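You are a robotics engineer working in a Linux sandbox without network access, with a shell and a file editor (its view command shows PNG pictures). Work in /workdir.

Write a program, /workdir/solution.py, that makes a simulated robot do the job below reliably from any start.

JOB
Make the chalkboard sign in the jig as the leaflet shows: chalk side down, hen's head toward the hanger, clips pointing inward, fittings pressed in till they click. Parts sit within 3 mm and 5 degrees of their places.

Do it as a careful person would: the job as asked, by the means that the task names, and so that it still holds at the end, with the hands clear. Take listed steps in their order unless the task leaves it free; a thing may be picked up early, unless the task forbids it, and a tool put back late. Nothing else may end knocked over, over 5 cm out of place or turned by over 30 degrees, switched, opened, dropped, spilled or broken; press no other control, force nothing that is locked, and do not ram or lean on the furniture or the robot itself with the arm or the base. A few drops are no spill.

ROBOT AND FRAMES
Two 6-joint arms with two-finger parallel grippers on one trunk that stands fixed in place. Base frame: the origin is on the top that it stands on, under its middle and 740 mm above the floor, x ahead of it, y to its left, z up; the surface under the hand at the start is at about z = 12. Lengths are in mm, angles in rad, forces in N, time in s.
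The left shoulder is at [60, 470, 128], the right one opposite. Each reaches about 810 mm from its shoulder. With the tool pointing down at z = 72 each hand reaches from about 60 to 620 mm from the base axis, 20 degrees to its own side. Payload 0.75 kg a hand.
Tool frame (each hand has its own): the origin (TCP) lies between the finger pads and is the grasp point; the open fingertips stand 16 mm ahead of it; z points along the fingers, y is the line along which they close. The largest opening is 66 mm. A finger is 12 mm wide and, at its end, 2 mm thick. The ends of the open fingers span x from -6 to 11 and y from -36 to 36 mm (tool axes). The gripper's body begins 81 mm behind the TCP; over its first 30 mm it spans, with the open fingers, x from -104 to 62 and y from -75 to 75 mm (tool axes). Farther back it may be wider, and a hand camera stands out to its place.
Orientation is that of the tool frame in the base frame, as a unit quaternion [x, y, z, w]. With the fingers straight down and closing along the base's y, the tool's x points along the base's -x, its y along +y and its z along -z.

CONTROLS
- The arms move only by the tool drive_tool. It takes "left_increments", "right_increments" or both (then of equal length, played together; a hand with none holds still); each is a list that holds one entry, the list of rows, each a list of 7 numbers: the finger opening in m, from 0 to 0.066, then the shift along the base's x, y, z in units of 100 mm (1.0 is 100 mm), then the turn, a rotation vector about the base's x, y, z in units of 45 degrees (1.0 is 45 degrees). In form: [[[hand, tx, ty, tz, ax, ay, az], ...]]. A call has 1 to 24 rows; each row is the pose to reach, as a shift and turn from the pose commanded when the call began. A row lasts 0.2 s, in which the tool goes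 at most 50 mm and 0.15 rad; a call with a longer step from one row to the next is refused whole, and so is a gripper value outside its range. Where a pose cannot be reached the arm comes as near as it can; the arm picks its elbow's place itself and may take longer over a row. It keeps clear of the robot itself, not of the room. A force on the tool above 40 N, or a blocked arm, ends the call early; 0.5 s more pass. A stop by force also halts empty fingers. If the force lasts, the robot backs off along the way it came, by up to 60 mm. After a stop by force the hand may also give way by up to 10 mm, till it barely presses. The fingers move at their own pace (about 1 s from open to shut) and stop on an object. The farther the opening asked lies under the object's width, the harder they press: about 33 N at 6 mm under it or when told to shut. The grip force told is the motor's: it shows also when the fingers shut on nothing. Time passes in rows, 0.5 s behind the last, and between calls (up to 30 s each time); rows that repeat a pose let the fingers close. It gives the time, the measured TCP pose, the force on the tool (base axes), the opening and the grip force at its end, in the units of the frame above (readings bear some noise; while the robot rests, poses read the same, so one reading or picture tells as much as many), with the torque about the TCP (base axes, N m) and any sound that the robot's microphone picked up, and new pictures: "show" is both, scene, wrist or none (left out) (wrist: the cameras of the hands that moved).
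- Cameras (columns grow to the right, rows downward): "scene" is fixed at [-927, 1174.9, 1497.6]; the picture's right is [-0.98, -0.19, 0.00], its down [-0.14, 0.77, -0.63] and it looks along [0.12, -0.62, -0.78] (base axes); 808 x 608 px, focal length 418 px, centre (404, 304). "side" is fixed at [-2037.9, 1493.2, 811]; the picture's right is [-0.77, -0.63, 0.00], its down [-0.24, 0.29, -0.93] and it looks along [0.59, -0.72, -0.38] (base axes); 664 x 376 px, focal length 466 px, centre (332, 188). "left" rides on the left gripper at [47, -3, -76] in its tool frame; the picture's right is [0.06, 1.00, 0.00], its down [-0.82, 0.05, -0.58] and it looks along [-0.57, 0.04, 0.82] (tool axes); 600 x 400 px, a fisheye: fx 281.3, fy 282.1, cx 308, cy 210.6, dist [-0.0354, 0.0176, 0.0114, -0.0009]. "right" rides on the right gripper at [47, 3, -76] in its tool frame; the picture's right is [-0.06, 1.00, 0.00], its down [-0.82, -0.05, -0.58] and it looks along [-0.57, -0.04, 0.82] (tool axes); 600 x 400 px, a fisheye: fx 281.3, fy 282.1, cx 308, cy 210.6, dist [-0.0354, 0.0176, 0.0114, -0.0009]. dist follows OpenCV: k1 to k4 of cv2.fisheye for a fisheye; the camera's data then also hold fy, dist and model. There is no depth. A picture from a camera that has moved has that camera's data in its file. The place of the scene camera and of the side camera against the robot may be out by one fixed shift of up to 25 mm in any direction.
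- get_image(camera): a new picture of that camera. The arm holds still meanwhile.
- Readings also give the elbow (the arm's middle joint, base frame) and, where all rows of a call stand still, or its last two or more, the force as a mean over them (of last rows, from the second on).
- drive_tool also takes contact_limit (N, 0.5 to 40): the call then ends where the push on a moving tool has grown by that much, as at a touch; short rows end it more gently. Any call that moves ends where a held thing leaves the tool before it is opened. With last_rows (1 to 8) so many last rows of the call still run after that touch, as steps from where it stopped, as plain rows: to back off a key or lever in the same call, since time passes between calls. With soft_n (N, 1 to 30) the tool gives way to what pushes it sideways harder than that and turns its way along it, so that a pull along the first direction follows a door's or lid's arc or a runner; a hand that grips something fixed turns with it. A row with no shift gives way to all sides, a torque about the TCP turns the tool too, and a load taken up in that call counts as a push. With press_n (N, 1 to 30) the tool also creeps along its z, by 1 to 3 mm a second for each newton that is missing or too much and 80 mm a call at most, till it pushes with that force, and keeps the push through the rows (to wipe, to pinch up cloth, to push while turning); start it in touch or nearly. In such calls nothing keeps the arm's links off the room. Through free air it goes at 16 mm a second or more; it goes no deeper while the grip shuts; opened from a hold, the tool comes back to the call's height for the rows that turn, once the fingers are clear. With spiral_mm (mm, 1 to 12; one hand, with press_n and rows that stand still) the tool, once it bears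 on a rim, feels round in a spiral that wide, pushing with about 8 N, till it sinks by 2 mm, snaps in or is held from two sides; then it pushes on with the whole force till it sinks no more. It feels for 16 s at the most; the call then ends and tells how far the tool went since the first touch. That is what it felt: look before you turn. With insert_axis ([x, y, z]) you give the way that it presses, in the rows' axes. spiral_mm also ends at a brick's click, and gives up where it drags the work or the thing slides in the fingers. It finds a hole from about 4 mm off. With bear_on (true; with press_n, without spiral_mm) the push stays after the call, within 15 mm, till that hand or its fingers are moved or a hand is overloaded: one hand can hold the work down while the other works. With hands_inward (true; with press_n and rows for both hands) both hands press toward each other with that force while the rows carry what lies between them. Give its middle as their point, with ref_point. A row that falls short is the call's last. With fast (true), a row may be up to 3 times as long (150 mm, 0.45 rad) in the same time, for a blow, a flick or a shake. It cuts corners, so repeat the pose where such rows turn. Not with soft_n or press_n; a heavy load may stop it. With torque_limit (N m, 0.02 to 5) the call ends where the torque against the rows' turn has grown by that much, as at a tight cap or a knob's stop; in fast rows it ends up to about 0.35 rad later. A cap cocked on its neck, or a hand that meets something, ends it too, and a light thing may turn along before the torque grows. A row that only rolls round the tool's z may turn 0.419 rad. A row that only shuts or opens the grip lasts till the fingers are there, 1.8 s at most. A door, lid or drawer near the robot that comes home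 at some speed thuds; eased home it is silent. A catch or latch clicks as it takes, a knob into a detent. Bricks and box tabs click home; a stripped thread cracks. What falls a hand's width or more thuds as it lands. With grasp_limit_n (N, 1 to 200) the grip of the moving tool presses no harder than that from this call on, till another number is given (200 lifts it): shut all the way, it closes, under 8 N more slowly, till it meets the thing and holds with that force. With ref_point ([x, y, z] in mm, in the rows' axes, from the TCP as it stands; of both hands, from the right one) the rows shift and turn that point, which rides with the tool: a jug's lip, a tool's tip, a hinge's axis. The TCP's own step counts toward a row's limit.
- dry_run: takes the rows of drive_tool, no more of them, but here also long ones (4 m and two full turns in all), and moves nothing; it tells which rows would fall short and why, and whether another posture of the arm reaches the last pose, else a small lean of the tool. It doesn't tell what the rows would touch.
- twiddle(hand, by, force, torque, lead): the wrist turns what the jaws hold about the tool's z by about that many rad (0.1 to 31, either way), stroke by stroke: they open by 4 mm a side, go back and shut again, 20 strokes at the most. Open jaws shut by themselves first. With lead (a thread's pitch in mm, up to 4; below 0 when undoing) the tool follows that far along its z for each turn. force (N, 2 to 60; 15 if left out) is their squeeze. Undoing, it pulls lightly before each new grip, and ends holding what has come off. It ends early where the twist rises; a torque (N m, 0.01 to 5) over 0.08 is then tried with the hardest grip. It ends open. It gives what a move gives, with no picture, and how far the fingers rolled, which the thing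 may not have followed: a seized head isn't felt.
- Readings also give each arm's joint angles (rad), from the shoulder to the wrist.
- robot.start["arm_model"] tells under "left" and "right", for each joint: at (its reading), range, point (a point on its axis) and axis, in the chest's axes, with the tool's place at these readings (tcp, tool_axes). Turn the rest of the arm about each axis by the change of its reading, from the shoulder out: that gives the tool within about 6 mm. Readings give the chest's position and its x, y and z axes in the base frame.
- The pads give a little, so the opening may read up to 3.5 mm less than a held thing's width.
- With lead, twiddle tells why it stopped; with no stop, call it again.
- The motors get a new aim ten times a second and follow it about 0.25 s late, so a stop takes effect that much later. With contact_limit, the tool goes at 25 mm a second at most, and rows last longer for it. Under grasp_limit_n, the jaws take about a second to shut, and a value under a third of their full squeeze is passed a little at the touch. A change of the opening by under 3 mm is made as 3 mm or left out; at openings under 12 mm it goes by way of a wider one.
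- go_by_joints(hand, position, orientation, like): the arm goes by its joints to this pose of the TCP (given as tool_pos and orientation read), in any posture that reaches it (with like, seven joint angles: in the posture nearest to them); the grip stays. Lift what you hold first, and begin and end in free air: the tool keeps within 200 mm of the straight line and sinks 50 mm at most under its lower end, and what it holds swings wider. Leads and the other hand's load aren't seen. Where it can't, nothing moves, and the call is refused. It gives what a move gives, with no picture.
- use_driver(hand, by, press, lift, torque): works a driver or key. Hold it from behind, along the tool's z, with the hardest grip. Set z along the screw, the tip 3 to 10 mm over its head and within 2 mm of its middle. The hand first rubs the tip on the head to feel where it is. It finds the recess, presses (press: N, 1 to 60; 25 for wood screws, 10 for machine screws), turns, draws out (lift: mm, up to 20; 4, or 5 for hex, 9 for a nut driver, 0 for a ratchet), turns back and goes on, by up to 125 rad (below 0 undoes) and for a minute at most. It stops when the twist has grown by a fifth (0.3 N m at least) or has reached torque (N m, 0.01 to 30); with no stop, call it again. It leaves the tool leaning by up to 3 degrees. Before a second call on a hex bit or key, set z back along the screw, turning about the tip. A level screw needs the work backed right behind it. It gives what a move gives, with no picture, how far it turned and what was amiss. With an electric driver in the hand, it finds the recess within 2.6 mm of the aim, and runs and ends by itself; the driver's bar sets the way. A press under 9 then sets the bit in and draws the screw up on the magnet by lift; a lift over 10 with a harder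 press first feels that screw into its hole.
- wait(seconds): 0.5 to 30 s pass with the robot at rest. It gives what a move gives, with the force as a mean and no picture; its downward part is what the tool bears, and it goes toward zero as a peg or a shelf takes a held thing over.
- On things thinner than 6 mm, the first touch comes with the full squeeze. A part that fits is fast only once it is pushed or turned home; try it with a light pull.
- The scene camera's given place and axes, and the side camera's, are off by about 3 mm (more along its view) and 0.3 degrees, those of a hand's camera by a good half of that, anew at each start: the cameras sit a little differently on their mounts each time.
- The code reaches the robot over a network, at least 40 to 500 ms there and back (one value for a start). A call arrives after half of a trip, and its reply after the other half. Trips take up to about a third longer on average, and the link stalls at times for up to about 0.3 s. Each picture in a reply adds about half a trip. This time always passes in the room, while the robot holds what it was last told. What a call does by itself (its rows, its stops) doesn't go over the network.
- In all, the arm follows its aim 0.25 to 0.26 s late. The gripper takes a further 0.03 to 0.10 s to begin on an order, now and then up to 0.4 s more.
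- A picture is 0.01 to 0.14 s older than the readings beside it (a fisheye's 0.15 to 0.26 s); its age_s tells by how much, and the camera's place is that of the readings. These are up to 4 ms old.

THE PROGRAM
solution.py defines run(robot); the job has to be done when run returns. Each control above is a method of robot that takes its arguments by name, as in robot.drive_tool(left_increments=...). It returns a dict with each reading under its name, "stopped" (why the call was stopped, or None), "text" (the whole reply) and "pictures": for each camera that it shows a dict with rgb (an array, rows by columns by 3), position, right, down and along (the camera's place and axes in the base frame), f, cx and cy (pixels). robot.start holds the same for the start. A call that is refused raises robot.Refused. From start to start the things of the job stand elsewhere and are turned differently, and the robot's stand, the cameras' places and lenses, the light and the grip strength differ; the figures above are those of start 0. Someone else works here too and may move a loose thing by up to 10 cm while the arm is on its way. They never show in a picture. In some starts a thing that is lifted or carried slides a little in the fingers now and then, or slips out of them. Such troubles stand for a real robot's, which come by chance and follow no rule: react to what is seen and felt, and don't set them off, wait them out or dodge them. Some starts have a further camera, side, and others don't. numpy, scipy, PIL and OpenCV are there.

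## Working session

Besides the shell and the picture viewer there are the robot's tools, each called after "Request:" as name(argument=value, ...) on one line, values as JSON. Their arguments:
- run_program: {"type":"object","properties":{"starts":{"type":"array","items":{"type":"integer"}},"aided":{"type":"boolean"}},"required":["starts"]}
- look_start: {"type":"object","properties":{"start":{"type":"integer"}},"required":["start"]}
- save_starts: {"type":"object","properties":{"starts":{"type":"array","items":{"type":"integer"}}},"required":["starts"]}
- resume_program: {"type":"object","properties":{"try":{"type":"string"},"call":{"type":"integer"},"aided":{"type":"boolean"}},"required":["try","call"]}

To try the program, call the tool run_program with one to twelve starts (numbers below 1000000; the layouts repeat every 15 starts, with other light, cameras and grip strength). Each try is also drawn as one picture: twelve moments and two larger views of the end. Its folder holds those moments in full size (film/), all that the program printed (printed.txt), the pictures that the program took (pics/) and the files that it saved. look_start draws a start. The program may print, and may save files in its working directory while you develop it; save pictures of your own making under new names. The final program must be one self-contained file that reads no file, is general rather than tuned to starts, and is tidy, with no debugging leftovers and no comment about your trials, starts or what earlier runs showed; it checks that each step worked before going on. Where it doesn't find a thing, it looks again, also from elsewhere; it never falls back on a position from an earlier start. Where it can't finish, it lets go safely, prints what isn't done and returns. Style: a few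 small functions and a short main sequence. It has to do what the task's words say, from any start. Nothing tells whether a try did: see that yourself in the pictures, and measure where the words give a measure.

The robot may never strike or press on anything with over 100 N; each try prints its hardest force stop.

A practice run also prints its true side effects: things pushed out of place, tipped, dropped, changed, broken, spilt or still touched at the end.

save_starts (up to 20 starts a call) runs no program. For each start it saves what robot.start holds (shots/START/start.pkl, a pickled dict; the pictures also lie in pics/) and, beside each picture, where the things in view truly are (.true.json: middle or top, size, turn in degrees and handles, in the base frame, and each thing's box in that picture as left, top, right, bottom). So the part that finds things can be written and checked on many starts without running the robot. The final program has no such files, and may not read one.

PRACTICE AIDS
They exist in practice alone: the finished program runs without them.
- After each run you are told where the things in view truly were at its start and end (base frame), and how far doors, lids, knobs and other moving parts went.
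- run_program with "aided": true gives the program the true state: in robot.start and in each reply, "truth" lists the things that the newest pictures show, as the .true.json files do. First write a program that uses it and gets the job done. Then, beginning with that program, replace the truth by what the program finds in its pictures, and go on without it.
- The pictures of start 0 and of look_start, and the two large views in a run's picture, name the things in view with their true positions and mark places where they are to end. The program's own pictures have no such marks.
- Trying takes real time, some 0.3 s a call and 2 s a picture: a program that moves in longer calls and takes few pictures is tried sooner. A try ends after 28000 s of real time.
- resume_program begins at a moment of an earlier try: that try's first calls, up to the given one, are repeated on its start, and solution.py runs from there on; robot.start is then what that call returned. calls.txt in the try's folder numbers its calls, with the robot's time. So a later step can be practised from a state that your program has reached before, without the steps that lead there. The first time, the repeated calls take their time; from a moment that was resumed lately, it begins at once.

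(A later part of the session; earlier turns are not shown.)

View /workdir/v/a.png

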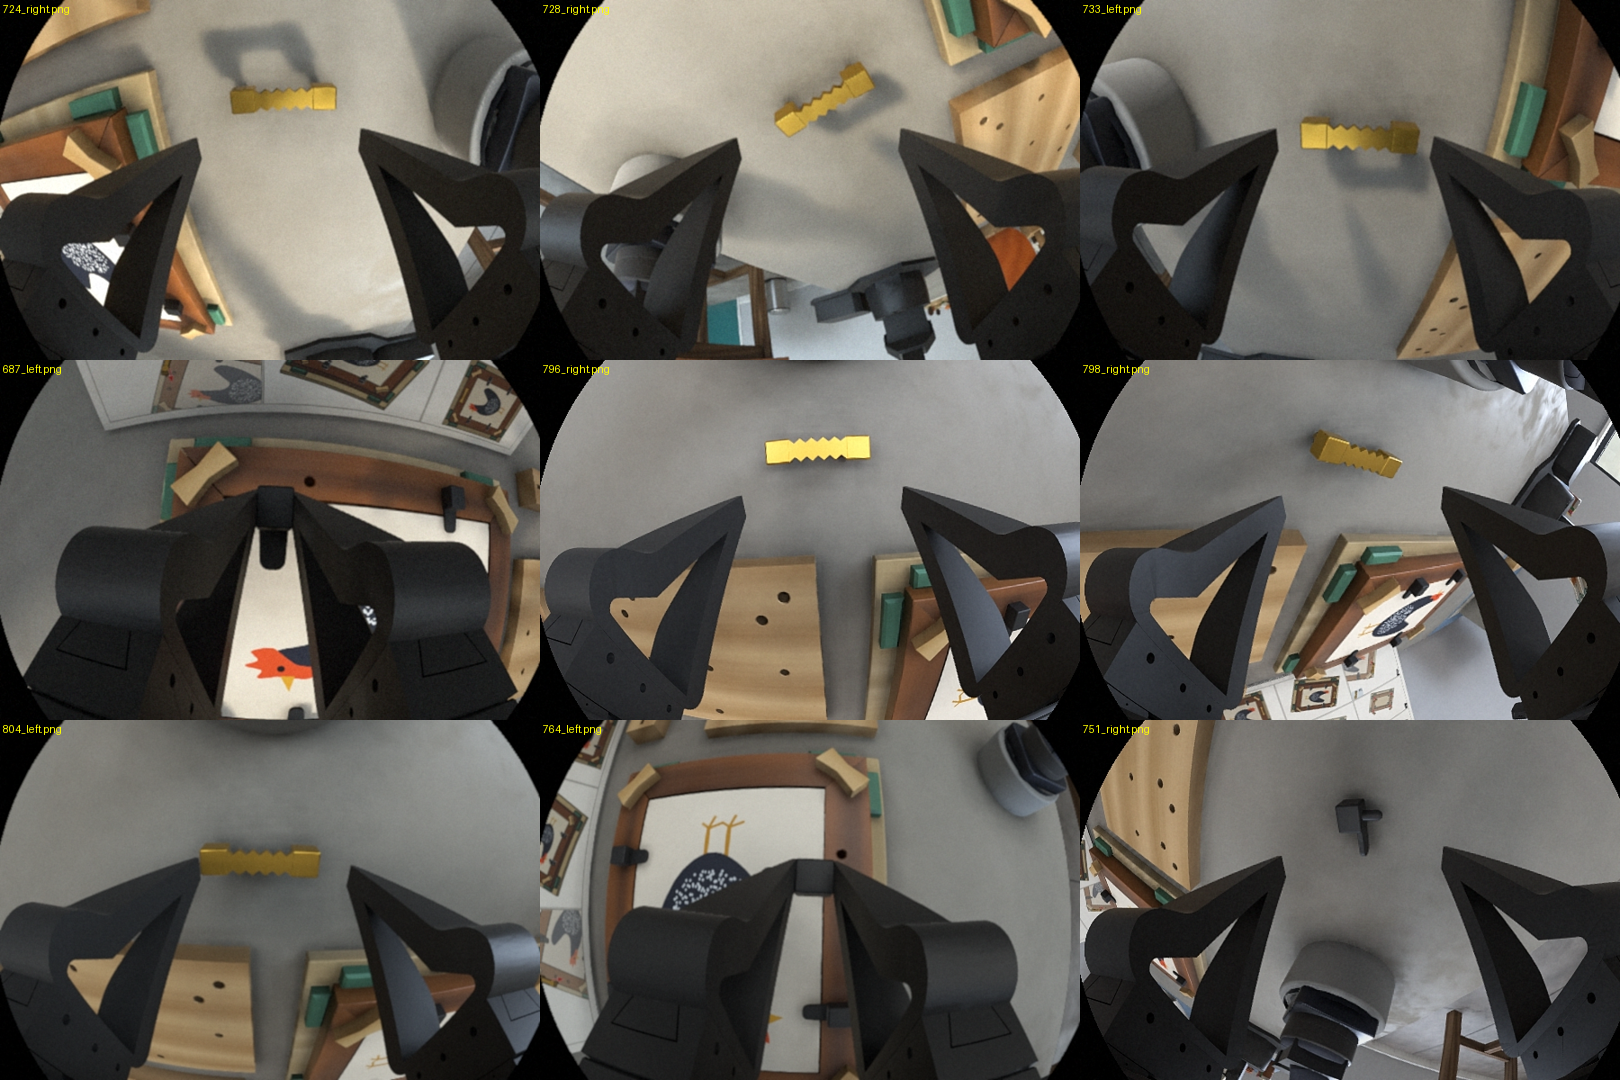

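View /workdir/v/b.png

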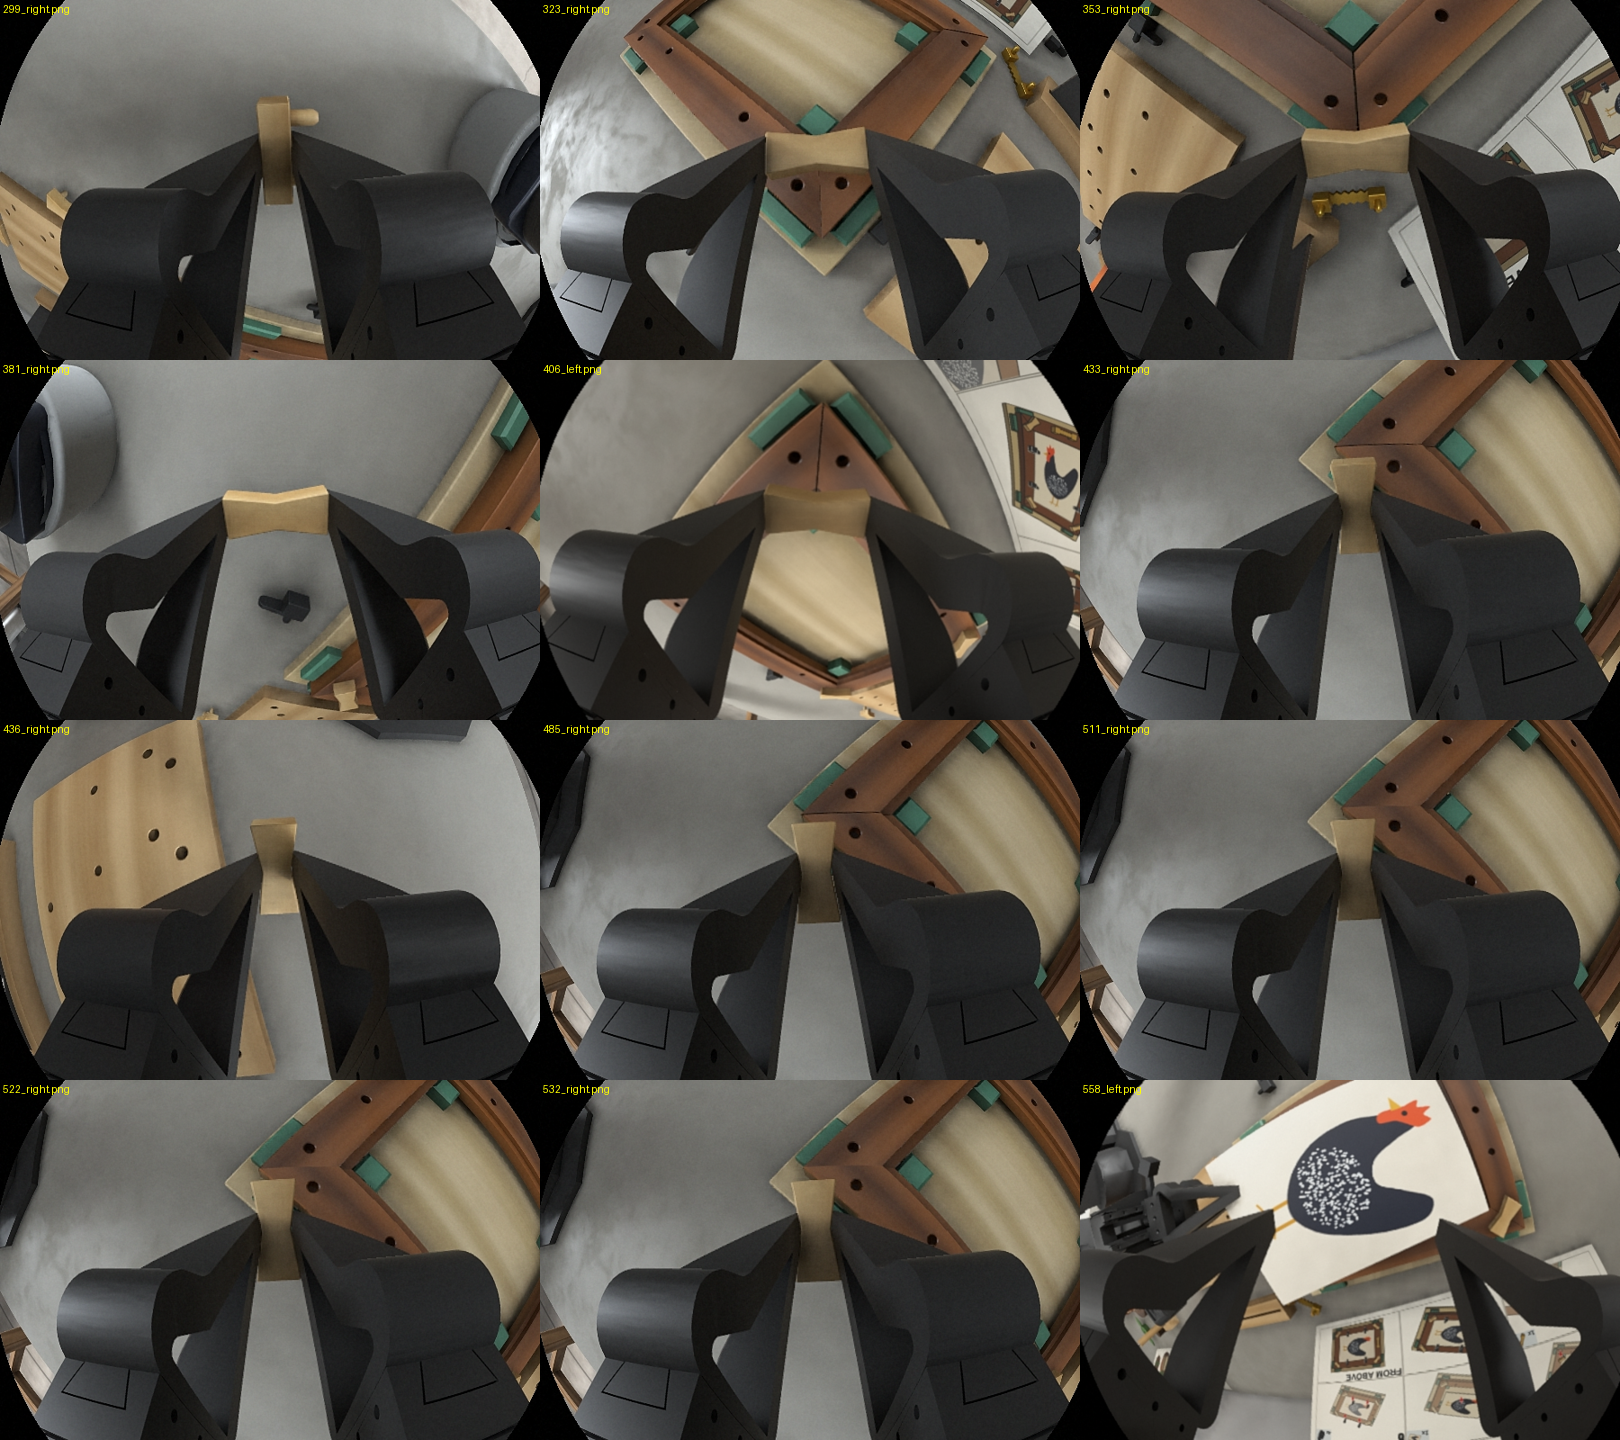

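```bash
cd /workdir && cat src/i_handling.py src/g_fittings.py
```

```text
# ---------------------------------------------------------------- picking up and putting down

EMPTY = 1.0


def levelled(place):
    """A pose with any slight tilt taken out, since parts rest on their faces."""
    up = place[:3, abs(place[2, :3]).argmax()]
    tilt = np.cross(up * np.sign(up[2]), Z)
    return moved(place, np.r_[0, 0, 0, tilt * (norm(tilt) < 0.08)])


def fit_rail(thing, views, tilt):
    """A rail's kind, its pose if it may be tilted by about so much, and the share of its edges that are met."""
    spread = 8, 8, 4, *(tilt + 0.03 * thing.place[:2, 1] ** 2), 0.1
    kind, place = read_rail(fit(thing.kind, levelled(thing.place), views, spread, (14, 14, 9, 6))[0], views)
    return kind, *fit(kind, place, views, spread, (7, 5, 4, 2.5, 2))[:2]


def recognise_rail(thing, views):
    """As fit_rail, for a rail that may lie flat, be propped up, or have fallen on its side or its back."""
    kind, heading = thing.kind, np.arctan2(thing.place[1, 0], thing.place[0, 0])
    best = kind, thing.place, 0
    if thing.place[2, 2] > 0.8:
        flat, propped = fit_rail(thing, views, 0.002), fit_rail(thing, views, 0.1)
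        best = flat if flat[2] + 0.07 > propped[2] else propped
    if best[2] > 0.6:
        return best
    guesses = [pose(thing.middle) @ spin(Z, heading + yaw) @ pose(90 * abs(pitch) * Z, pitch * Y) @ spin(X, roll)
               @ pose(-kind.shape.middle) for roll, pitch, yaw in box((0, 90, 180), (-7, 0, 7), (0, 180)) * DEG]
    spread, reaches = np.repeat([15, 0.3], 3), (20, 14, 14, 9, 6, 4, 2.5, 2)
    place, share = best_fit(kind, guesses + [thing.place], views, spread, reaches)
    return best if best[2] + 0.08 > share else (kind, place, share)


def examine(cell, thing):
    """Looks closely at a part from several sides and corrects its pose and its kind; tells whether it is there."""
    kind, place = thing.kind, thing.place
    aims = [carry(place, kind.shape.middle + x * X) for x in ((-70, 0, 70) if kind in RAILS else (0, 0))]
    views = look_round(cell, aims, 140 if kind in PINS else 200)
    for view in views:
        view.expect(cell.others(thing))
    if kind in PINS:
        place, share = recognise(kind, thing.middle, views)
        place = levelled(place)
    elif kind is BOARD:
        slides = box((0, -22, 22), (0, -15, 15), (0, -0.15, 0.15))
        guesses = [place @ pose((x, y, 0), turn * Z) for x, y, turn in slides]
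        place, share = best_fit(kind, guesses, views, (8, 8, 4, 0.05, 0.05, 0.1), (14, 9, 6, 4, 2.5, 2))
    else:
        kind, place, share = recognise_rail(thing, views)
    debug('examine', kind.name, place, share, gap(thing.place, place) / np.repeat([1, DEG], 3), view=views, things=[Thing(kind, place)])
    confirmed = kind in PINS and norm(gap(thing.place, place) / np.repeat([5, 0.3], 3)) < 1
    double = any(other.kind is kind and norm(gap(other.place, place)[:3]) < 8 for other in cell.others(thing))
    if double or share < (0.2 if confirmed else 0.3 if kind in RAILS else 0.4):
        return False
    thing.kind, thing.place = kind, place
    return True


def find_parts(cell, kind, views, zone):
    if kind in PINS:
        return find_fittings(cell, kind, 2, views, zone)
    return [cell.things.pop()] if find_large(cell, kind, views, zone, [kind.shape.middle[2] * 1.5], 180) else []


def candidates(cell, kind):
    """Where a loose part of a kind may be: where it last was, then round that place, then anywhere on the table."""
    lookalikes = [thing for other in RAILS if kind in RAILS and other is not kind for thing in cell.loose(other)]
    for thing in cell.loose(kind)[::-1] + lookalikes:
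        cell.things.remove(thing)
        yield thing
        if thing not in cell.things:
            views = look_round(cell, ring(*thing.middle[:2], 60, 20, 5), 220)
            yield from find_parts(cell, thing.kind, views, within(thing.middle, 170))
    for height in 215, 260:
        views = [view for arm in cell.arms for view in sweep(cell, arm, height)]
        yield from find_parts(cell, kind, views + circle_jig(cell, cell.arms[1], 3, [260]), grown(ON_TABLE, 5))


def pick_out(cell, kind):
    """A loose part of a kind, with its pose checked from close by."""
    for thing in candidates(cell, kind):
        cell.things.append(thing)
        if not examine(cell, thing) and kind is not BOARD:
            cell.things.remove(thing)
        elif thing.kind is kind:
            return thing
    raise Failure(f'no {kind.name} is in sight')


def take(cell, arm, thing, grip, skew):
    """Grips a part and lifts it, off the table or out of the other hand."""
    tool, width = (column[grip] for column in grips(thing.kind)[:2])
    thing.tried.append(thing.place @ tool)
    arm.opening = min(66, width + slack(skew) + 16 * (thing.kind is BOARD))
    cell.use(arm).travel(askew(thing.place @ tool, skew) @ pose(-32 * Z))
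    view = arm.look()
    view.expect(cell.others(thing))
    place, share, _ = fit(thing.kind, thing.place, [view], (3, 3, 0.3, 0.005, 0.005, 0.05))
    debug('take', gap(thing.place, place) / np.repeat([1, DEG], 3), share, view=view, things=[Thing(thing.kind, place)])
    if share > 0.2:
        thing.place = place
    elif len(thing.tried) % 2:
        raise Trouble(f'the {thing.kind.name} is not where it was')
    goal = askew(thing.place @ tool, skew)
    left = arm.approach(goal, -14 * goal[:3, 2], 0.9)
    if left > 3.5:
        raise Trouble(f'the fingers do not get round the {thing.kind.name}')
    arm.grip(0)
    debug('gripped', width, arm.width, arm.read('gripper_force'), gap(arm.tool(), goal) / np.repeat([1, DEG], 3))
    if arm.width < EMPTY or abs(arm.width - width) > 3 + 20 * norm(skew):
        arm.grip(max(width, arm.width) + slack(skew))
        raise Trouble(f'the fingers did not shut on the {thing.kind.name} as they should')
    if arm.other.load is thing:
        let_go(arm.other, 90)
    arm.load, arm.source, cell.heard = thing, thing.place, ''
    arm.hold = arm.first_hold = pose((inv(arm.tool()) @ goal)[:3, 3] * (1, 0, 1) + 4 * norm(skew) * Z) @ inv(tool)
    arm.glide(pose(32 * Z) @ arm.tool(), 6)


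def check_hold(arm):
    """Measures how the part sits between the fingers, where it may have slid; gives the picture."""
    view, kind = arm.look(), arm.load.kind
    if arm.width < EMPTY:
        raise Trouble(f'the {kind.name} has slipped out of the fingers')
    view.camera, view.colours = arm.camera, {'dark': view.colour('black')}
    if kind in PINS:
        slides, spread = box((0, -2.5, 2.5, -5, 5), [0], [0]), (1, 0.5, 0.5, 0.01, 0.02, 0.02)
    else:
        slides, spread = box((0, -6, 6), [0], (0, 6)), (3, 0.5, 3, 0.01, 0.1, 0.02)
    arm.hold = best_fit(kind, pose(slides) @ arm.first_hold, [view], spread)[0]
    view.camera = arm.tool() @ arm.camera
    debug('hold', gap(arm.first_hold, arm.hold) / np.repeat([1, DEG], 3), arm.width, view=view, things=[Thing(kind, arm.held)])
    view.expect([Thing(kind, arm.held)])
    return view


def let_go(arm, retreat=30):
    arm.relax()
    arm.load.place, arm.load = arm.held, None
    arm.grip(arm.width + 9)
    arm.glide(arm.tool() @ pose(-retreat * Z), 6)


@contextmanager
def held_out(arm):
    """Lets the other arm work at the part in this hand, clear of the hand, and then sends it away."""
    arm.load.place = arm.held
    arm.cell.things.append(Thing(BUSY_HAND, arm.tool()))
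    try:
        yield arm.load
    finally:
        with suppress(Trouble):
            arm.cell.use(arm)
        arm.cell.things.pop()


def set_down(arm, place):
    arm.travel(arm.tool_for(pose(30 * Z) @ place))
    check_hold(arm)
    arm.approach(arm.tool_for(pose(-Z) @ place), 14 * Z, 3)
    let_go(arm)


def clicked(cell, thing):
    """Whether a fitting has been heard to click home."""
    thing.fitted, cell.heard = thing.fitted or 'snap' in cell.heard, ''
    return thing.fitted


def back_off(cell):
    """Brings the hands into free air after a mishap, and notes where a part was lost."""
    for arm in cell.arms:
        if arm.load and arm.load.kind in PINS and clicked(cell, arm.load):
            let_go(arm)
        if arm.load:
            arm.grip(0)
        if arm.load and arm.width < EMPTY:
            place = pose(-arm.held[2, 3] * Z) @ arm.held
            sunk = cell.relief(arm.load).over(carry(place, arm.load.kind.shape.points), 0)
            arm.load.place, arm.load = pose(-sunk * Z) @ place, None
        if arm.tool()[2, 3] < 100:
            arm.glide(pose(25 * Z) @ arm.tool() if arm.load else arm.tool() @ pose(-30 * Z), 6)


def touch(cell, point):
    """Sets the shut fingertips of one hand on a point; gives that arm."""
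    tools, relief, options = pose(point + 12 * Z) @ ATTITUDES @ pose(-FINGERTIP), cell.relief(), []
    for arm in cell.arms:
        joints, good = arm.reach(tools)
        good &= arm.reach(pose(20 * Z) @ tools)[1] & (arm.room(joints, relief, 0) > 0)
        costs = tools[:, 2, 2] + 0.01 * norm(joints - arm.joints, axis=1)
        options += zip(costs[good], repeat(arm), tools[good])
    if not options:
        raise Trouble('no hand gets there')
    _, arm, tool = min(options, key=lambda option: option[0])
    arm.grip(0)
    cell.use(arm).travel(pose(20 * Z) @ tool)
    arm.approach(pose(-14 * Z) @ tool, 14 * Z, 1.5)
    return arm


def drag(cell, point, shift):
    """Draws a thing along with the fingertips set on a point of its top."""
    arm = touch(cell, point)
    arm.creep(pose(shift + 1.5 * unit(shift)) @ arm.tool(), unit(shift), [30] + [4] * 7)
    arm.relax()
    arm.glide(pose(30 * Z) @ arm.tool(), 6)


def draw_out(cell, thing):
    """Draws a part that the fingers cannot get round toward open table."""
    space = open_table(cell.relief(thing)) * within(thing.middle, 30)
    top = np.r_[thing.middle[:2], carry(thing.place, thing.kind.shape.points)[:, 2].max()]
    shift = (TABLE.reshape(-1, 3)[space.argmax()] - top) * (1, 1, 0) if space.any() else -25 * X
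    drag(cell, top, shift)
    thing.place = pose(shift) @ thing.place


# ---------------------------------------------------------------- finding the small parts

UPS = spin(Y, np.arccos(np.linspace(1, -1, 130))) @ spin(Z, 2.4 * np.arange(130))
ALL_TURNS = (spin(Z, np.arange(20) * 18 * DEG)[:, None] @ UPS).reshape(-1, 4, 4)
SIGHTS = (spin(Y, np.arccos(np.linspace(1, -1, 400))) @ spin(Z, 2.4 * np.arange(400)))[:, 2, :3]
SLOPES = 12
WINDOW = np.dstack(np.mgrid[-110:111, -110:111][::-1])


def spots(cell, kind, views, zone):
    """Where in a zone the views show something of a fitting's colour that isn't known yet, likeliest first."""
    heights = np.array([7, 15, 23, 31, 41, 49])
    maps = np.array([cv2.blur(level, (3, 3)) for level in colour_map(views, cell.things, kind.colour, heights)])
    points = np.float32([TABLE + height * Z for height in heights])
    clear = points[..., 2] + cell.relief().over(TABLE[:, :, None], 0)
    maps *= zone & (clear > 0) & (clear < 22)
    while maps.max() > 0.15:
        spot = points.reshape(-1, 3)[maps.argmax()]
        for _ in range(4):
            blob = np.maximum(maps - maps.max() / 2, 0) * within(spot, kind.shape.radius + 6)
            spot = np.tensordot(blob, points, 3) / blob.sum()
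        maps *= ~within(spot, kind.shape.radius + 4) & (maps < maps.max())
        yield spot


@cache
def aspects(kind):
    """For each direction of sight: points on the edges that show, the way across each, and its weight."""
    out = []
    for sight in SIGHTS:
        points, across, outline = kind.shape.edges(kind.shape.middle + 140 * sight)
        along = kind.shape.tangents[norm(kind.shape.points - points[:, None], axis=2).argmin(1)]
        lengths = (norm(np.cross(along, sight), axis=1) * np.where(outline, 1, 0.5)).cumsum()
        chosen = np.searchsorted(lengths, (np.arange(64) + 0.5) / 64 * lengths[-1])
        out.append((points[chosen], across[chosen], lengths[-1]))
    return [np.array(column) for column in zip(*out)]


def sharp_edges(view, point, colour):
    """For each slope, a window round a point that shows where sharp edges, not soft shadows, border on a colour."""
    rgb, window = np.sqrt(view.rgb + np.float32(5)), np.rint(view.project(point)) + WINDOW
    grain = np.median(norm(cv2.Sobel(cv2.GaussianBlur(rgb, (0, 0), 0.8), -1, 1, 0)[view.free], axis=1)) + 0.3
    fine, coarse = ([sample(cv2.Sobel(cv2.GaussianBlur(rgb, (0, 0), blur), -1, dx, 1 - dx), window) for dx in (1, 0)]
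                    for blur in (0.8, 3))
    weight = sample(view.free * (0.5 + cv2.dilate(view.colour(colour), np.ones((5, 5))) / 510), window)
    out = []
    for c, s in np.float32(ring(0, 0, 1, 0, 2 * SLOPES)[:SLOPES, :2]):
        across, soft = (norm(c * x + s * y, axis=2) for x, y in (fine, coarse))
        along = norm(c * fine[1] - s * fine[0], axis=2)
        out.append(ramp(across - along - soft, 0.5 * grain, 3 * grain) * weight)
    return np.float32(out)


def widened(edges, pixels):
    """Lets each edge of each view count, less and less, up to some pixels away."""
    square = np.ones((2 * pixels + 1,) * 2)
    return np.array([[cv2.GaussianBlur(cv2.dilate(layer, square), (0, 0), 0.5 + pixels / 2) for layer in layers]
                     for layers in edges])


def best_shifts(kind, point, places, shifts, views, edges):
    """Each pose moved by that shift which lays its edges best on those in the views; best poses first."""
    points, across, lengths = aspects(kind)
    scores, middle = np.zeros((len(places), len(shifts))), places[:, :3, 3].mean(0)
    for view, layers in zip(views, edges):
        aspect = (((inv(places) @ view.camera)[:, :3, 3] - kind.shape.middle) @ SIGHTS.T).argmax(1)
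        pixels = view.project(carry(places, points[aspect]))
        normals = view.project(carry(places, points[aspect] + across[aspect])) - pixels
        slopes = np.rint(np.arctan2(normals[..., 1], normals[..., 0]) * SLOPES / np.pi) % SLOPES
        strides = np.array([1, layers.shape[2]])
        corner = np.rint(view.project(point)) + WINDOW[0, 0]
        cells = np.int32(slopes * layers[0].size + (np.rint(pixels) - corner) @ strides)
        offsets = np.int32(np.rint(view.project(middle + shifts) - view.project(middle)) @ strides)
        for number, offset in enumerate(offsets):
            scores[:, number] += (layers.take(cells + offset, mode='clip').mean(1) - 0.3) * lengths[aspect]
    return (pose(shifts[scores.argmax(1)]) @ places)[np.argsort(-scores.max(1))]


def recognise(kind, point, views, reach=7.5):
    """The pose of a fitting near a point, in whatever way it lies, and the share of its edges that are met."""
    random, centring = np.random.default_rng(0), pose(-np.median(kind.shape.points, 0))
    edges = [sharp_edges(view, point, kind.colour) for view in views]
    steps = np.arange(-reach, reach + 1, 3)
    shifts = box(steps, steps, steps[abs(steps) < 0.7 * reach])
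    places = best_shifts(kind, point, pose(point) @ ALL_TURNS @ centring, shifts, views, widened(edges, 2))
    for keep, turn, pixels in (200, 0.12, 2), (120, 0.1, 1), (60, 0.06, 1), (30, 0.04, 0):
        places, steps = places[:keep], np.array([-1, 0, 1]) * (0.5 + 0.4 * pixels)
        nudges = inv(centring) @ pose(turn=turn * random.normal(size=(len(places), 24, 3))) @ centring
        places = np.vstack([places, *(places[:, None] @ nudges)])
        places = best_shifts(kind, point, places, box(steps, steps, steps), views, widened(edges, pixels))
        distinct = np.sort(np.unique(np.rint(places[:, :2, :3] / (3 * turn)), axis=0, return_index=True)[1])
        lowest = carry(places[distinct], kind.shape.points[::9])[..., 2].min(1)
        places = places[distinct][lowest >= min(-5, lowest.max())]
    return best_fit(kind, places[:8], views, np.repeat([3, 0.2], 3), (3, 2, 2))


def find_fittings(cell, kind, count, views, zone):
    """Finds up to so many fittings of a kind that aren't known yet."""
    found = []
    for spot in islice(spots(cell, kind, views, zone), count + 6):
        nearest = best_views(views, kind, pose(spot), 3)
        place, share = recognise(kind, spot, nearest)
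        if share < 0.5:
            place, share = recognise(kind, spot, nearest, 15)
        debug('spot', kind.name, spot, place, share)
        if share > 0.25 and all(norm(gap(place, other)[:3]) > 10 for _, other in found):
            found.append((share, place))
        if sum(share > 0.5 for share, _ in found) == count:
            break
    return [Thing(kind, place) for _, place in sorted(found, key=lambda item: -item[0])[:count]]


def hole_map(view, plane, reaches):
    """Points on a plane, four to the mm up to some reach along its x and y, and how clearly a hole shows at each."""
    points = carry(plane, np.dstack(np.meshgrid(*(np.arange(-reach - 6, reach + 6.1, 0.25) for reach in reaches), 0)))
    pixels = view.project(points)
    shown = sample(view.free.view(np.uint8), pixels) * view.unhidden(points, pixels, 5)
    light = np.log(sample(view.rgb, pixels)[..., 0] + 10)
    radii = np.hypot(*np.mgrid[-6:6.1:0.25, -6:6.1:0.25])
    means, shares = [], []
    for part in radii < 3.2, (radii > 3.6) & (radii < 5.5):
        kernel = np.float32(part / part.sum())
        shares.append(cv2.matchTemplate(shown, kernel, cv2.TM_CCORR))
        means.append(cv2.matchTemplate(light * shown, kernel, cv2.TM_CCORR) / np.maximum(shares[-1], 0.01))
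    return points[24:-24, 24:-24], (means[1] - means[0]) * (np.min(shares, 0) > 0.6)


def find_hole(view, point):
    """The place of a hole in a rail's top near a point, and how clearly it shows."""
    points, contrasts = hole_map(view, pose(point), (4, 4))
    return points.reshape(-1, 3)[contrasts.argmax()], contrasts.max()


def read_rail(place, views):
    """The kind and the pose of a rail that lies about at a place, by the pattern of its holes."""
    top, reaches = place @ pose(22 * Z), (217, 10)
    maps = np.dstack([cv2.dilate(hole_map(view, top, reaches)[1], np.ones((25, 25))) for view in views])

    def support(option):
        columns, rows = np.rint(4 * (carry(option[1], option[0].shape.holes)[:, :2] + reaches)).astype(int).T
        seen = maps[rows, columns] != 0
        return np.sum((np.tanh(maps[rows, columns]) - 0.35) * seen / (seen.sum(1, keepdims=True) + 0.3))

    slides = [pose(x * X, turn * Z) for x in range(-108, 109, 4) for turn in (0, np.pi)]
    kind, slide = max(product(RAILS, slides), key=support)
    return kind, place @ slide
```

```bash
cd /workdir && cat src/e_arm.py; cat dev/stub.sh dev/full.py; ls dev
```

```text
# ---------------------------------------------------------------- the arms

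LINKS = pose([(0, 0, 0), (0, 0, 0), (59.55, 0, 300), (0, 0, 200), (0, 0, 100), (0, 0, 200)])
AXES = Z, Y, Y, Z, Y, Z
LOWEST, HIGHEST = np.array([[-2.2, -1.2, 0.66, -2.85, 0.3, -2.92], [2.2, 1.15, 2.75, 2.85, 2.05, 2.92]])
PLAY = np.array([2.5, 11, 6, 2, 4, 1.5]) / 1000
STIFFNESS = np.array([75, 280, 245, 45, 120, 25]) * 1000
DOWN = spin(Y, np.pi)
FINGERTIP = np.array([3, 0, 16])
FINGER = np.array([(-72, -26, 19, 4, 26), (-50, -27, 25, 4, 28), (-30, -23, 17, 3, 22),
                   (-12, -11.9, 13.7, 2.8, 14), (16, -1.8, 8.2, 0, 1.75)])
HAND = np.vstack([box((-30, -6, 17), np.linspace(-76, 76, 11), (-73, -95)), box((40, 62), (-18, 0, 18), (-73, -92)),
                  box(np.linspace(-115, -45, 6), (-22, 0, 22), (-97, -135)),
                  *(ring(0, 0, 40, z, 8) for z in range(-225, -105, 23))])
SLEEVE = np.vstack([ring(0, 0, 35, z, 6) for z in range(0, 300, 25)])


def frames(joints):
    """The poses of an arm's links from its shoulder."""
    out = [np.eye(4)]
    for number, (link, axis) in enumerate(zip(LINKS, AXES)):
        out.append(out[-1] @ link @ spin(axis, joints[..., number]))
    return out[1:]


def solve(tool):
    """The joint angles for a pose of the tool from the shoulder, and whether the arm is long enough."""
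    upper, crook = np.hypot(300, 59.55), np.arctan2(59.55, 300)
    x, y, z = np.moveaxis(tool[..., :3, 3] - 200 * tool[..., :3, 2], -1, 0)
    cosine = (x * x + y * y + z * z - upper ** 2 - 300 ** 2) / (600 * upper)
    waist, bend = np.arctan2(y, x), np.arccos(np.clip(cosine, -1, 1))
    lean = np.arctan2(np.hypot(x, y), z) - np.arctan2(300 * np.sin(bend), upper + 300 * np.cos(bend))
    wrist = spin(Y, -lean - bend) @ spin(Z, -waist) @ tool
    return np.stack([waist, lean - crook, bend + crook, np.arctan2(wrist[..., 1, 2], wrist[..., 0, 2]),
                     np.arccos(np.clip(wrist[..., 2, 2], -1, 1)),
                     np.arctan2(wrist[..., 2, 1], -wrist[..., 2, 0])], -1), cosine < 1


def finger_points(opening, depths):
    """Points round both fingers at these depths along the tool, as [finger, point, xyz]."""
    out = []
    for z in depths:
        x0, x1, y0, y1 = (np.interp(z, FINGER[:, 0], column) for column in FINGER.T[1:])
        out += [box(np.linspace(x0, x1, 3), (opening / 2 + y0, opening / 2 + y1), [z])]
    return np.vstack(out) * np.array([[(1, 1, 1)], [(1, -1, 1)]])


def finger_solids(opening):
    depths = np.r_[np.linspace(-72, -12, 9), 2, 16]
    return [solid for pair in zip(depths, depths[1:]) for solid in finger_points(opening, pair)]


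class Arm:
    """One arm. Its poses are true ones: the errors of its readings are fitted and taken out."""
    ERROR_SIZES = np.array([[0.008, 0.008, 0.015, 0.05, 0.05, 0.05],  # the joints' zeros
                            [8, 8, 8, 0.015, 0.015, 0.015],  # the shoulder's pose
                            [2, 2, 4, 0.005, 0.005, 0.005]])  # the camera's pose

    def __init__(self, cell, name, side):
        self.cell, self.name, self.side = cell, name, side
        picture = cell.readings['pictures'][name]
        camera = pose(picture['position'])
        camera[:3, :3] = np.c_[picture['right'], picture['down'], picture['along']]
        self.shoulder, self.mount = pose((60, 470 * side, 128)), inv(self.told) @ camera
        self.lens, self.grey = Lens(picture), np.full(3, 120)
        self.lag, self.strain, self.opening = np.zeros(6), 0, 66
        self.load = self.hold = self.first_hold = self.source = self.errands = None
        self.set_errors(np.zeros(18))

    def set_errors(self, errors):
        self.offsets, base, camera = errors.reshape(3, 6) * self.ERROR_SIZES
        self.errors, self.base, self.camera = errors, moved(self.shoulder, base), moved(self.mount, camera)

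    def read(self, what):
        return self.cell.readings[f'{self.name}_{what}']

    @property
    def other(self):
        return self.cell.arms[self.side > 0]

    @property
    def width(self):
        return self.read('gripper_width')

    @property
    def told(self):
        return pose(self.read('tool_pos'), Rotation.from_quat(self.read('orientation')).as_rotvec())

    @property
    def joints(self):
        return solve(inv(self.shoulder) @ self.told)[0]

    def tool(self, joints=None):
        return self.base @ frames((self.joints if joints is None else joints) + self.offsets)[-1]

    def reach(self, tools):
        """The joint readings at these poses, and which of them are well within the arm's range."""
        joints = solve(inv(self.base) @ tools)[0] - self.offsets
        return joints, np.all((joints > LOWEST) & (joints < HIGHEST), -1)

    def room(self, joints, relief, opening, load=None):
        """How freely the arm stands at each of these postures: 0 not at all, 1 barely, 2 well, 3 amply."""
        links = frames(joints + self.offsets)
        tips = finger_points(opening, (16, 11, 6, 0, -8, -18)).reshape(-1, 3)
        tips = carry(self.base @ links[5], tips if load is None else np.vstack([tips, load]))
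        hand = np.vstack([HAND, *finger_points(opening, (-30, -44, -58))])
        body = np.concatenate([carry(self.base @ links[5], hand), carry(self.base @ links[2], SLEEVE),
                               carry(self.base @ links[1], SLEEVE[42:])], -2)
        return np.sum((relief.over(tips, slice(0, 3)) > 0) & (relief.over(body, slice(2, 5)) > 0), 0)

    def play(self, path, strains=None):
        """Drives through postures, a row each, leading every joint by as much as its friction holds it back."""
        last, aims = self.joints, []
        rows, self.strain = [frames(last + self.lag + self.strain)[-1]], 0
        for joints in path:
            self.lag = np.where(abs(joints - last) > 0.0015, np.sign(joints - last) * PLAY, self.lag)
            last = np.where((joints - last) * self.lag < 0, last, joints)
            aims.append(last + self.lag)
        aims = np.array(aims) + (0 if strains is None else strains)
        for tool in frames(aims)[-1]:
            step = gap(rows[-1], tool)
            count = int(max(norm(step[:3]) / 45, norm(step[3:]) / 0.14)) + 1
            rows += list(moved(rows[-1], np.outer(np.arange(1, count + 1) / count, step)))
        for first in range(1, len(rows), 24):
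            self.drive(gap(rows[first - 1], np.array(rows[first:first + 24])) / np.repeat([100, 45 * DEG], 3))
        if strains is not None:
            self.strain = aims[-1] - self.lag - self.joints

    def drive(self, steps):
        rows = np.c_[np.full(len(steps), self.opening / 1000), steps].tolist()
        try:
            self.cell.readings = self.cell.robot.drive_tool(**{f'{self.name}_increments': [rows]})
        except self.cell.robot.Refused as refusal:
            raise Trouble(f'the {self.name} arm refused a move ({refusal})') from refusal
        self.cell.heard += self.cell.readings['text']
        if self.cell.readings['stopped']:
            raise Trouble(f"the {self.name} arm was stopped ({self.cell.readings['stopped']})")

    def paced(self, path, stride):
        """Thins a dense path of postures to rows of at most this length."""
        tools = self.tool(path)
        steps = gap(tools[:-1], tools[1:])
        rows = np.r_[0, np.maximum(norm(steps[:, :3], axis=1) / stride, norm(steps[:, 3:], axis=1) / 0.1).cumsum()]
        marks = np.linspace(0, rows[-1], int(rows[-1]) + 2)[1:]
        return np.array([np.interp(np.r_[marks, marks[-1]], rows, joint) for joint in path.T]).T

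    def glide(self, goal, stride=12, strains=None):
        """Moves the tool along a straight line."""
        start = self.tool()
        line = moved(start, np.linspace(0, 1, 20)[:, None] * gap(start, goal))
        self.play(self.paced(np.unwrap(self.reach(line)[0], axis=0), stride), strains)

    def settle(self, goal, back, within):
        """Comes onto a pose, always from the same side so that friction acts alike, till little is left over."""
        aim = goal
        for attempt in range(6):
            end, away = self.reach(np.array([aim, pose(back) @ aim]))[0]
            away += np.where(away - end < -0.002, -0.006, 0.006)
            shares = np.array([0.75, 0.55, 0.38, 0.24, 0.13, 0.05, 0, 0])[:, None]
            self.play(np.vstack([self.paced(np.array([self.joints, away]), 14), end + shares * (away - end)]))
            error = gap(self.tool(), goal)
            debug(' settle', attempt, -error / np.repeat([1, DEG], 3), self.read('contact_force'))
            if attempt and error[:3] @ unit(back) < -4:
                raise Trouble(f'something is in the way of the {self.name} hand')
            error[3:5] *= norm(error[3:5]) > 0.9 * DEG
            if norm(error * (1, 1, 0.4, 25, 25, 25)) < within + 0.08 * attempt:
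                break
            aim = moved(self.tool(), error * (0.5 if attempt else 0.85))

    @property
    def held(self):
        """The pose of the part in the hand."""
        return self.tool() @ self.hold

    def tool_for(self, place):
        """The tool's pose that puts the part in the hand at a place."""
        return place @ inv(self.hold)

    def creep(self, goal, way, strokes):
        """Goes one way toward a pose, by strokes of limited length, as far as it can; gives how much is left."""
        for stroke in strokes:
            left = gap(self.tool(), goal)[:3] @ way
            if left > 0.6:
                self.glide(pose(min(left, stroke) * way) @ self.tool(), 2.5, self.strain)
                debug(' approach', gap(goal, self.tool()) / np.repeat([1, DEG], 3), self.read('contact_force'))
        return gap(self.tool(), goal)[:3] @ way

    def approach(self, goal, back=12 * Z, within=0.6):
        """Settles short of a pose, and goes straight on to it or till it rests on something; gives how much is left."""
        self.settle(pose(back) @ goal, 17 * unit(back), within)
        return self.creep(goal, -unit(back), (30, 3))

    def push(self, goal, force):
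        """Moves toward a pose against what is in the way, with the soft joints strained so as to bear by a force."""
        start, end = self.joints, self.reach(goal)[0]
        tips = carry(frames(end + np.vstack([np.zeros(6), 1e-4 * np.eye(6)]))[-1], FINGERTIP[None])[:, 0]
        strain = (tips[1:] - tips[0]) @ force / 1e-4 / STIFFNESS
        shares = np.minimum(np.arange(1, 8) / 5, 1)[:, None]
        self.play(start + shares * (end - start), self.strain + shares * (strain - self.strain))

    def relax(self):
        self.push(self.tool(), 0 * Z)

    def raised(self, joints, height):
        tool = pose(height * Z) @ frames(joints)[-1]
        wrist = tool[:3, 3] - 200 * tool[:3, 2]
        tool[:2, 3] -= unit(wrist[:2]) * max(0, norm(wrist[:2]) - np.sqrt(max(1e4, 588 ** 2 - wrist[2] ** 2)))
        return np.clip(solve(tool)[0], LOWEST - 0.05, HIGHEST + 0.05) if height else joints

    def travel(self, goal):
        """Moves the tool to a pose by the shortest of several ways that keeps clear of everything, and a load low."""
        relief, start, end = self.cell.relief(self.load), self.joints, self.reach(goal)[0]
        load = carry(self.hold, self.load.kind.shape.points[::5]) if self.load else None
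        lifts, home = (0, 30, 70, 130, 200, 280), self.reach(self.rest)[0]
        ways = [np.array([start, self.raised(start, a), self.raised(end, b), end]) for a, b in product(lifts, lifts)]
        ways += [np.insert(way, 2, np.c_[way[1:3, 0], [home[1:5]] * 2, way[1:3, 5]], 0) for way in ways]
        best, least = None, np.inf
        for way in sorted(ways, key=lambda way: norm(np.diff(way, axis=0) * (5, 5, 4, 2, 2, 0.5), axis=1).sum()):
            path = self.paced(np.vstack([np.linspace(a, b, 30) for a, b in zip(way, way[1:])]), 8)
            cost = np.array([2000, 50, 1, 0])[self.room(path, relief, self.opening or self.width, load)].sum()
            if self.load:
                drops = relief.over(carry(self.tool(path), load), 3)
                cost += np.sum(3 * ramp(drops, 12, 0) + 2 * ramp(drops, 40, 300) ** 2)
            if cost < least:
                best, least = np.vstack([start, path]), cost
            if cost == 0:
                break
        self.play(self.paced(best, 26))

    @property
    def rest(self):
        return pose((330, 500 * self.side, 250)) @ DOWN

    def grip(self, opening):
        self.opening = min(66, opening)
        self.drive(np.zeros((2, 6)))

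    def look(self):
        return View(self, self.cell.robot.get_image(camera=self.name)['pictures'][self.name])


class Cell:
    """The robot and all that is known of its table."""

    def __init__(self, robot):
        self.robot, self.readings, self.heard = robot, robot.start, ''
        self.arms = Arm(self, 'left', 1), Arm(self, 'right', -1)
        self.things = [Thing(TRUNK, pose())] + [Thing(ARM_BASE, pose((60, 470 * arm.side, 0))) for arm in self.arms]
        self.jig, self.views = None, []

    def others(self, thing):
        return [other for other in self.things if other is not thing]

    def loose(self, kind):
        return [thing for thing in self.things if thing.kind is kind and not thing.fitted]

    def relief(self, without=None):
        return Relief(self.others(without))

    def use(self, arm):
        """Takes the other arm out of this one's way."""
        if not arm.other.load and norm(gap(arm.other.tool(), arm.other.rest)[:3]) > 40:
            arm.other.travel(arm.other.rest)
        return arm


#!/bin/bash
# usage: stub.sh rundir call 'body'
cat > /workdir/solution.py <<EOT
import sys; sys.path.insert(0,'/workdir/dev')
from harness import *
def run(robot):
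    r=Rec(robot,$2); cell,_=restore('/workdir/runs/$1/n$2.pkl',r,views=False)
    $3
EOT
import sys; sys.path.insert(0,'/workdir/dev')
import harness
def run(robot):
    harness.M.run(harness.Rec(robot))
__pycache__
base0.py
base1.py
build.py
cal0.py
calfit.py
ed.py
fake.py
final.py
full.py
geo.py
geofit.py
harness.py
holds.py
jigfit.py
kin.py
main.py
mont.py
ortho.py
presses.py
replay.py
seg.sh
shape.py
show.sh
stub.sh
sum.py
t1.py
t10.py
t11.py
t12.py
t13.py
t14.py
t15.py
t16.py
t17.py
t18.py
t19.py
t2.py
t20.py
t21.py
t22.py
t23.py
t24.py
t25.py
t26.py
t27.py
t28.py
t29.py
t3.py
t30.py
t32.py
t33.py
t34.py
t35.py
t36.py
t37.py
t38.py
t39.py
t4.py
t40.py
t41.py
t42.py
t43.py
t44.py
t45.py
t46.py
t47.py
t48.py
t49.py
t5.py
t6.py
t7.py
t8.py
t9.py
```

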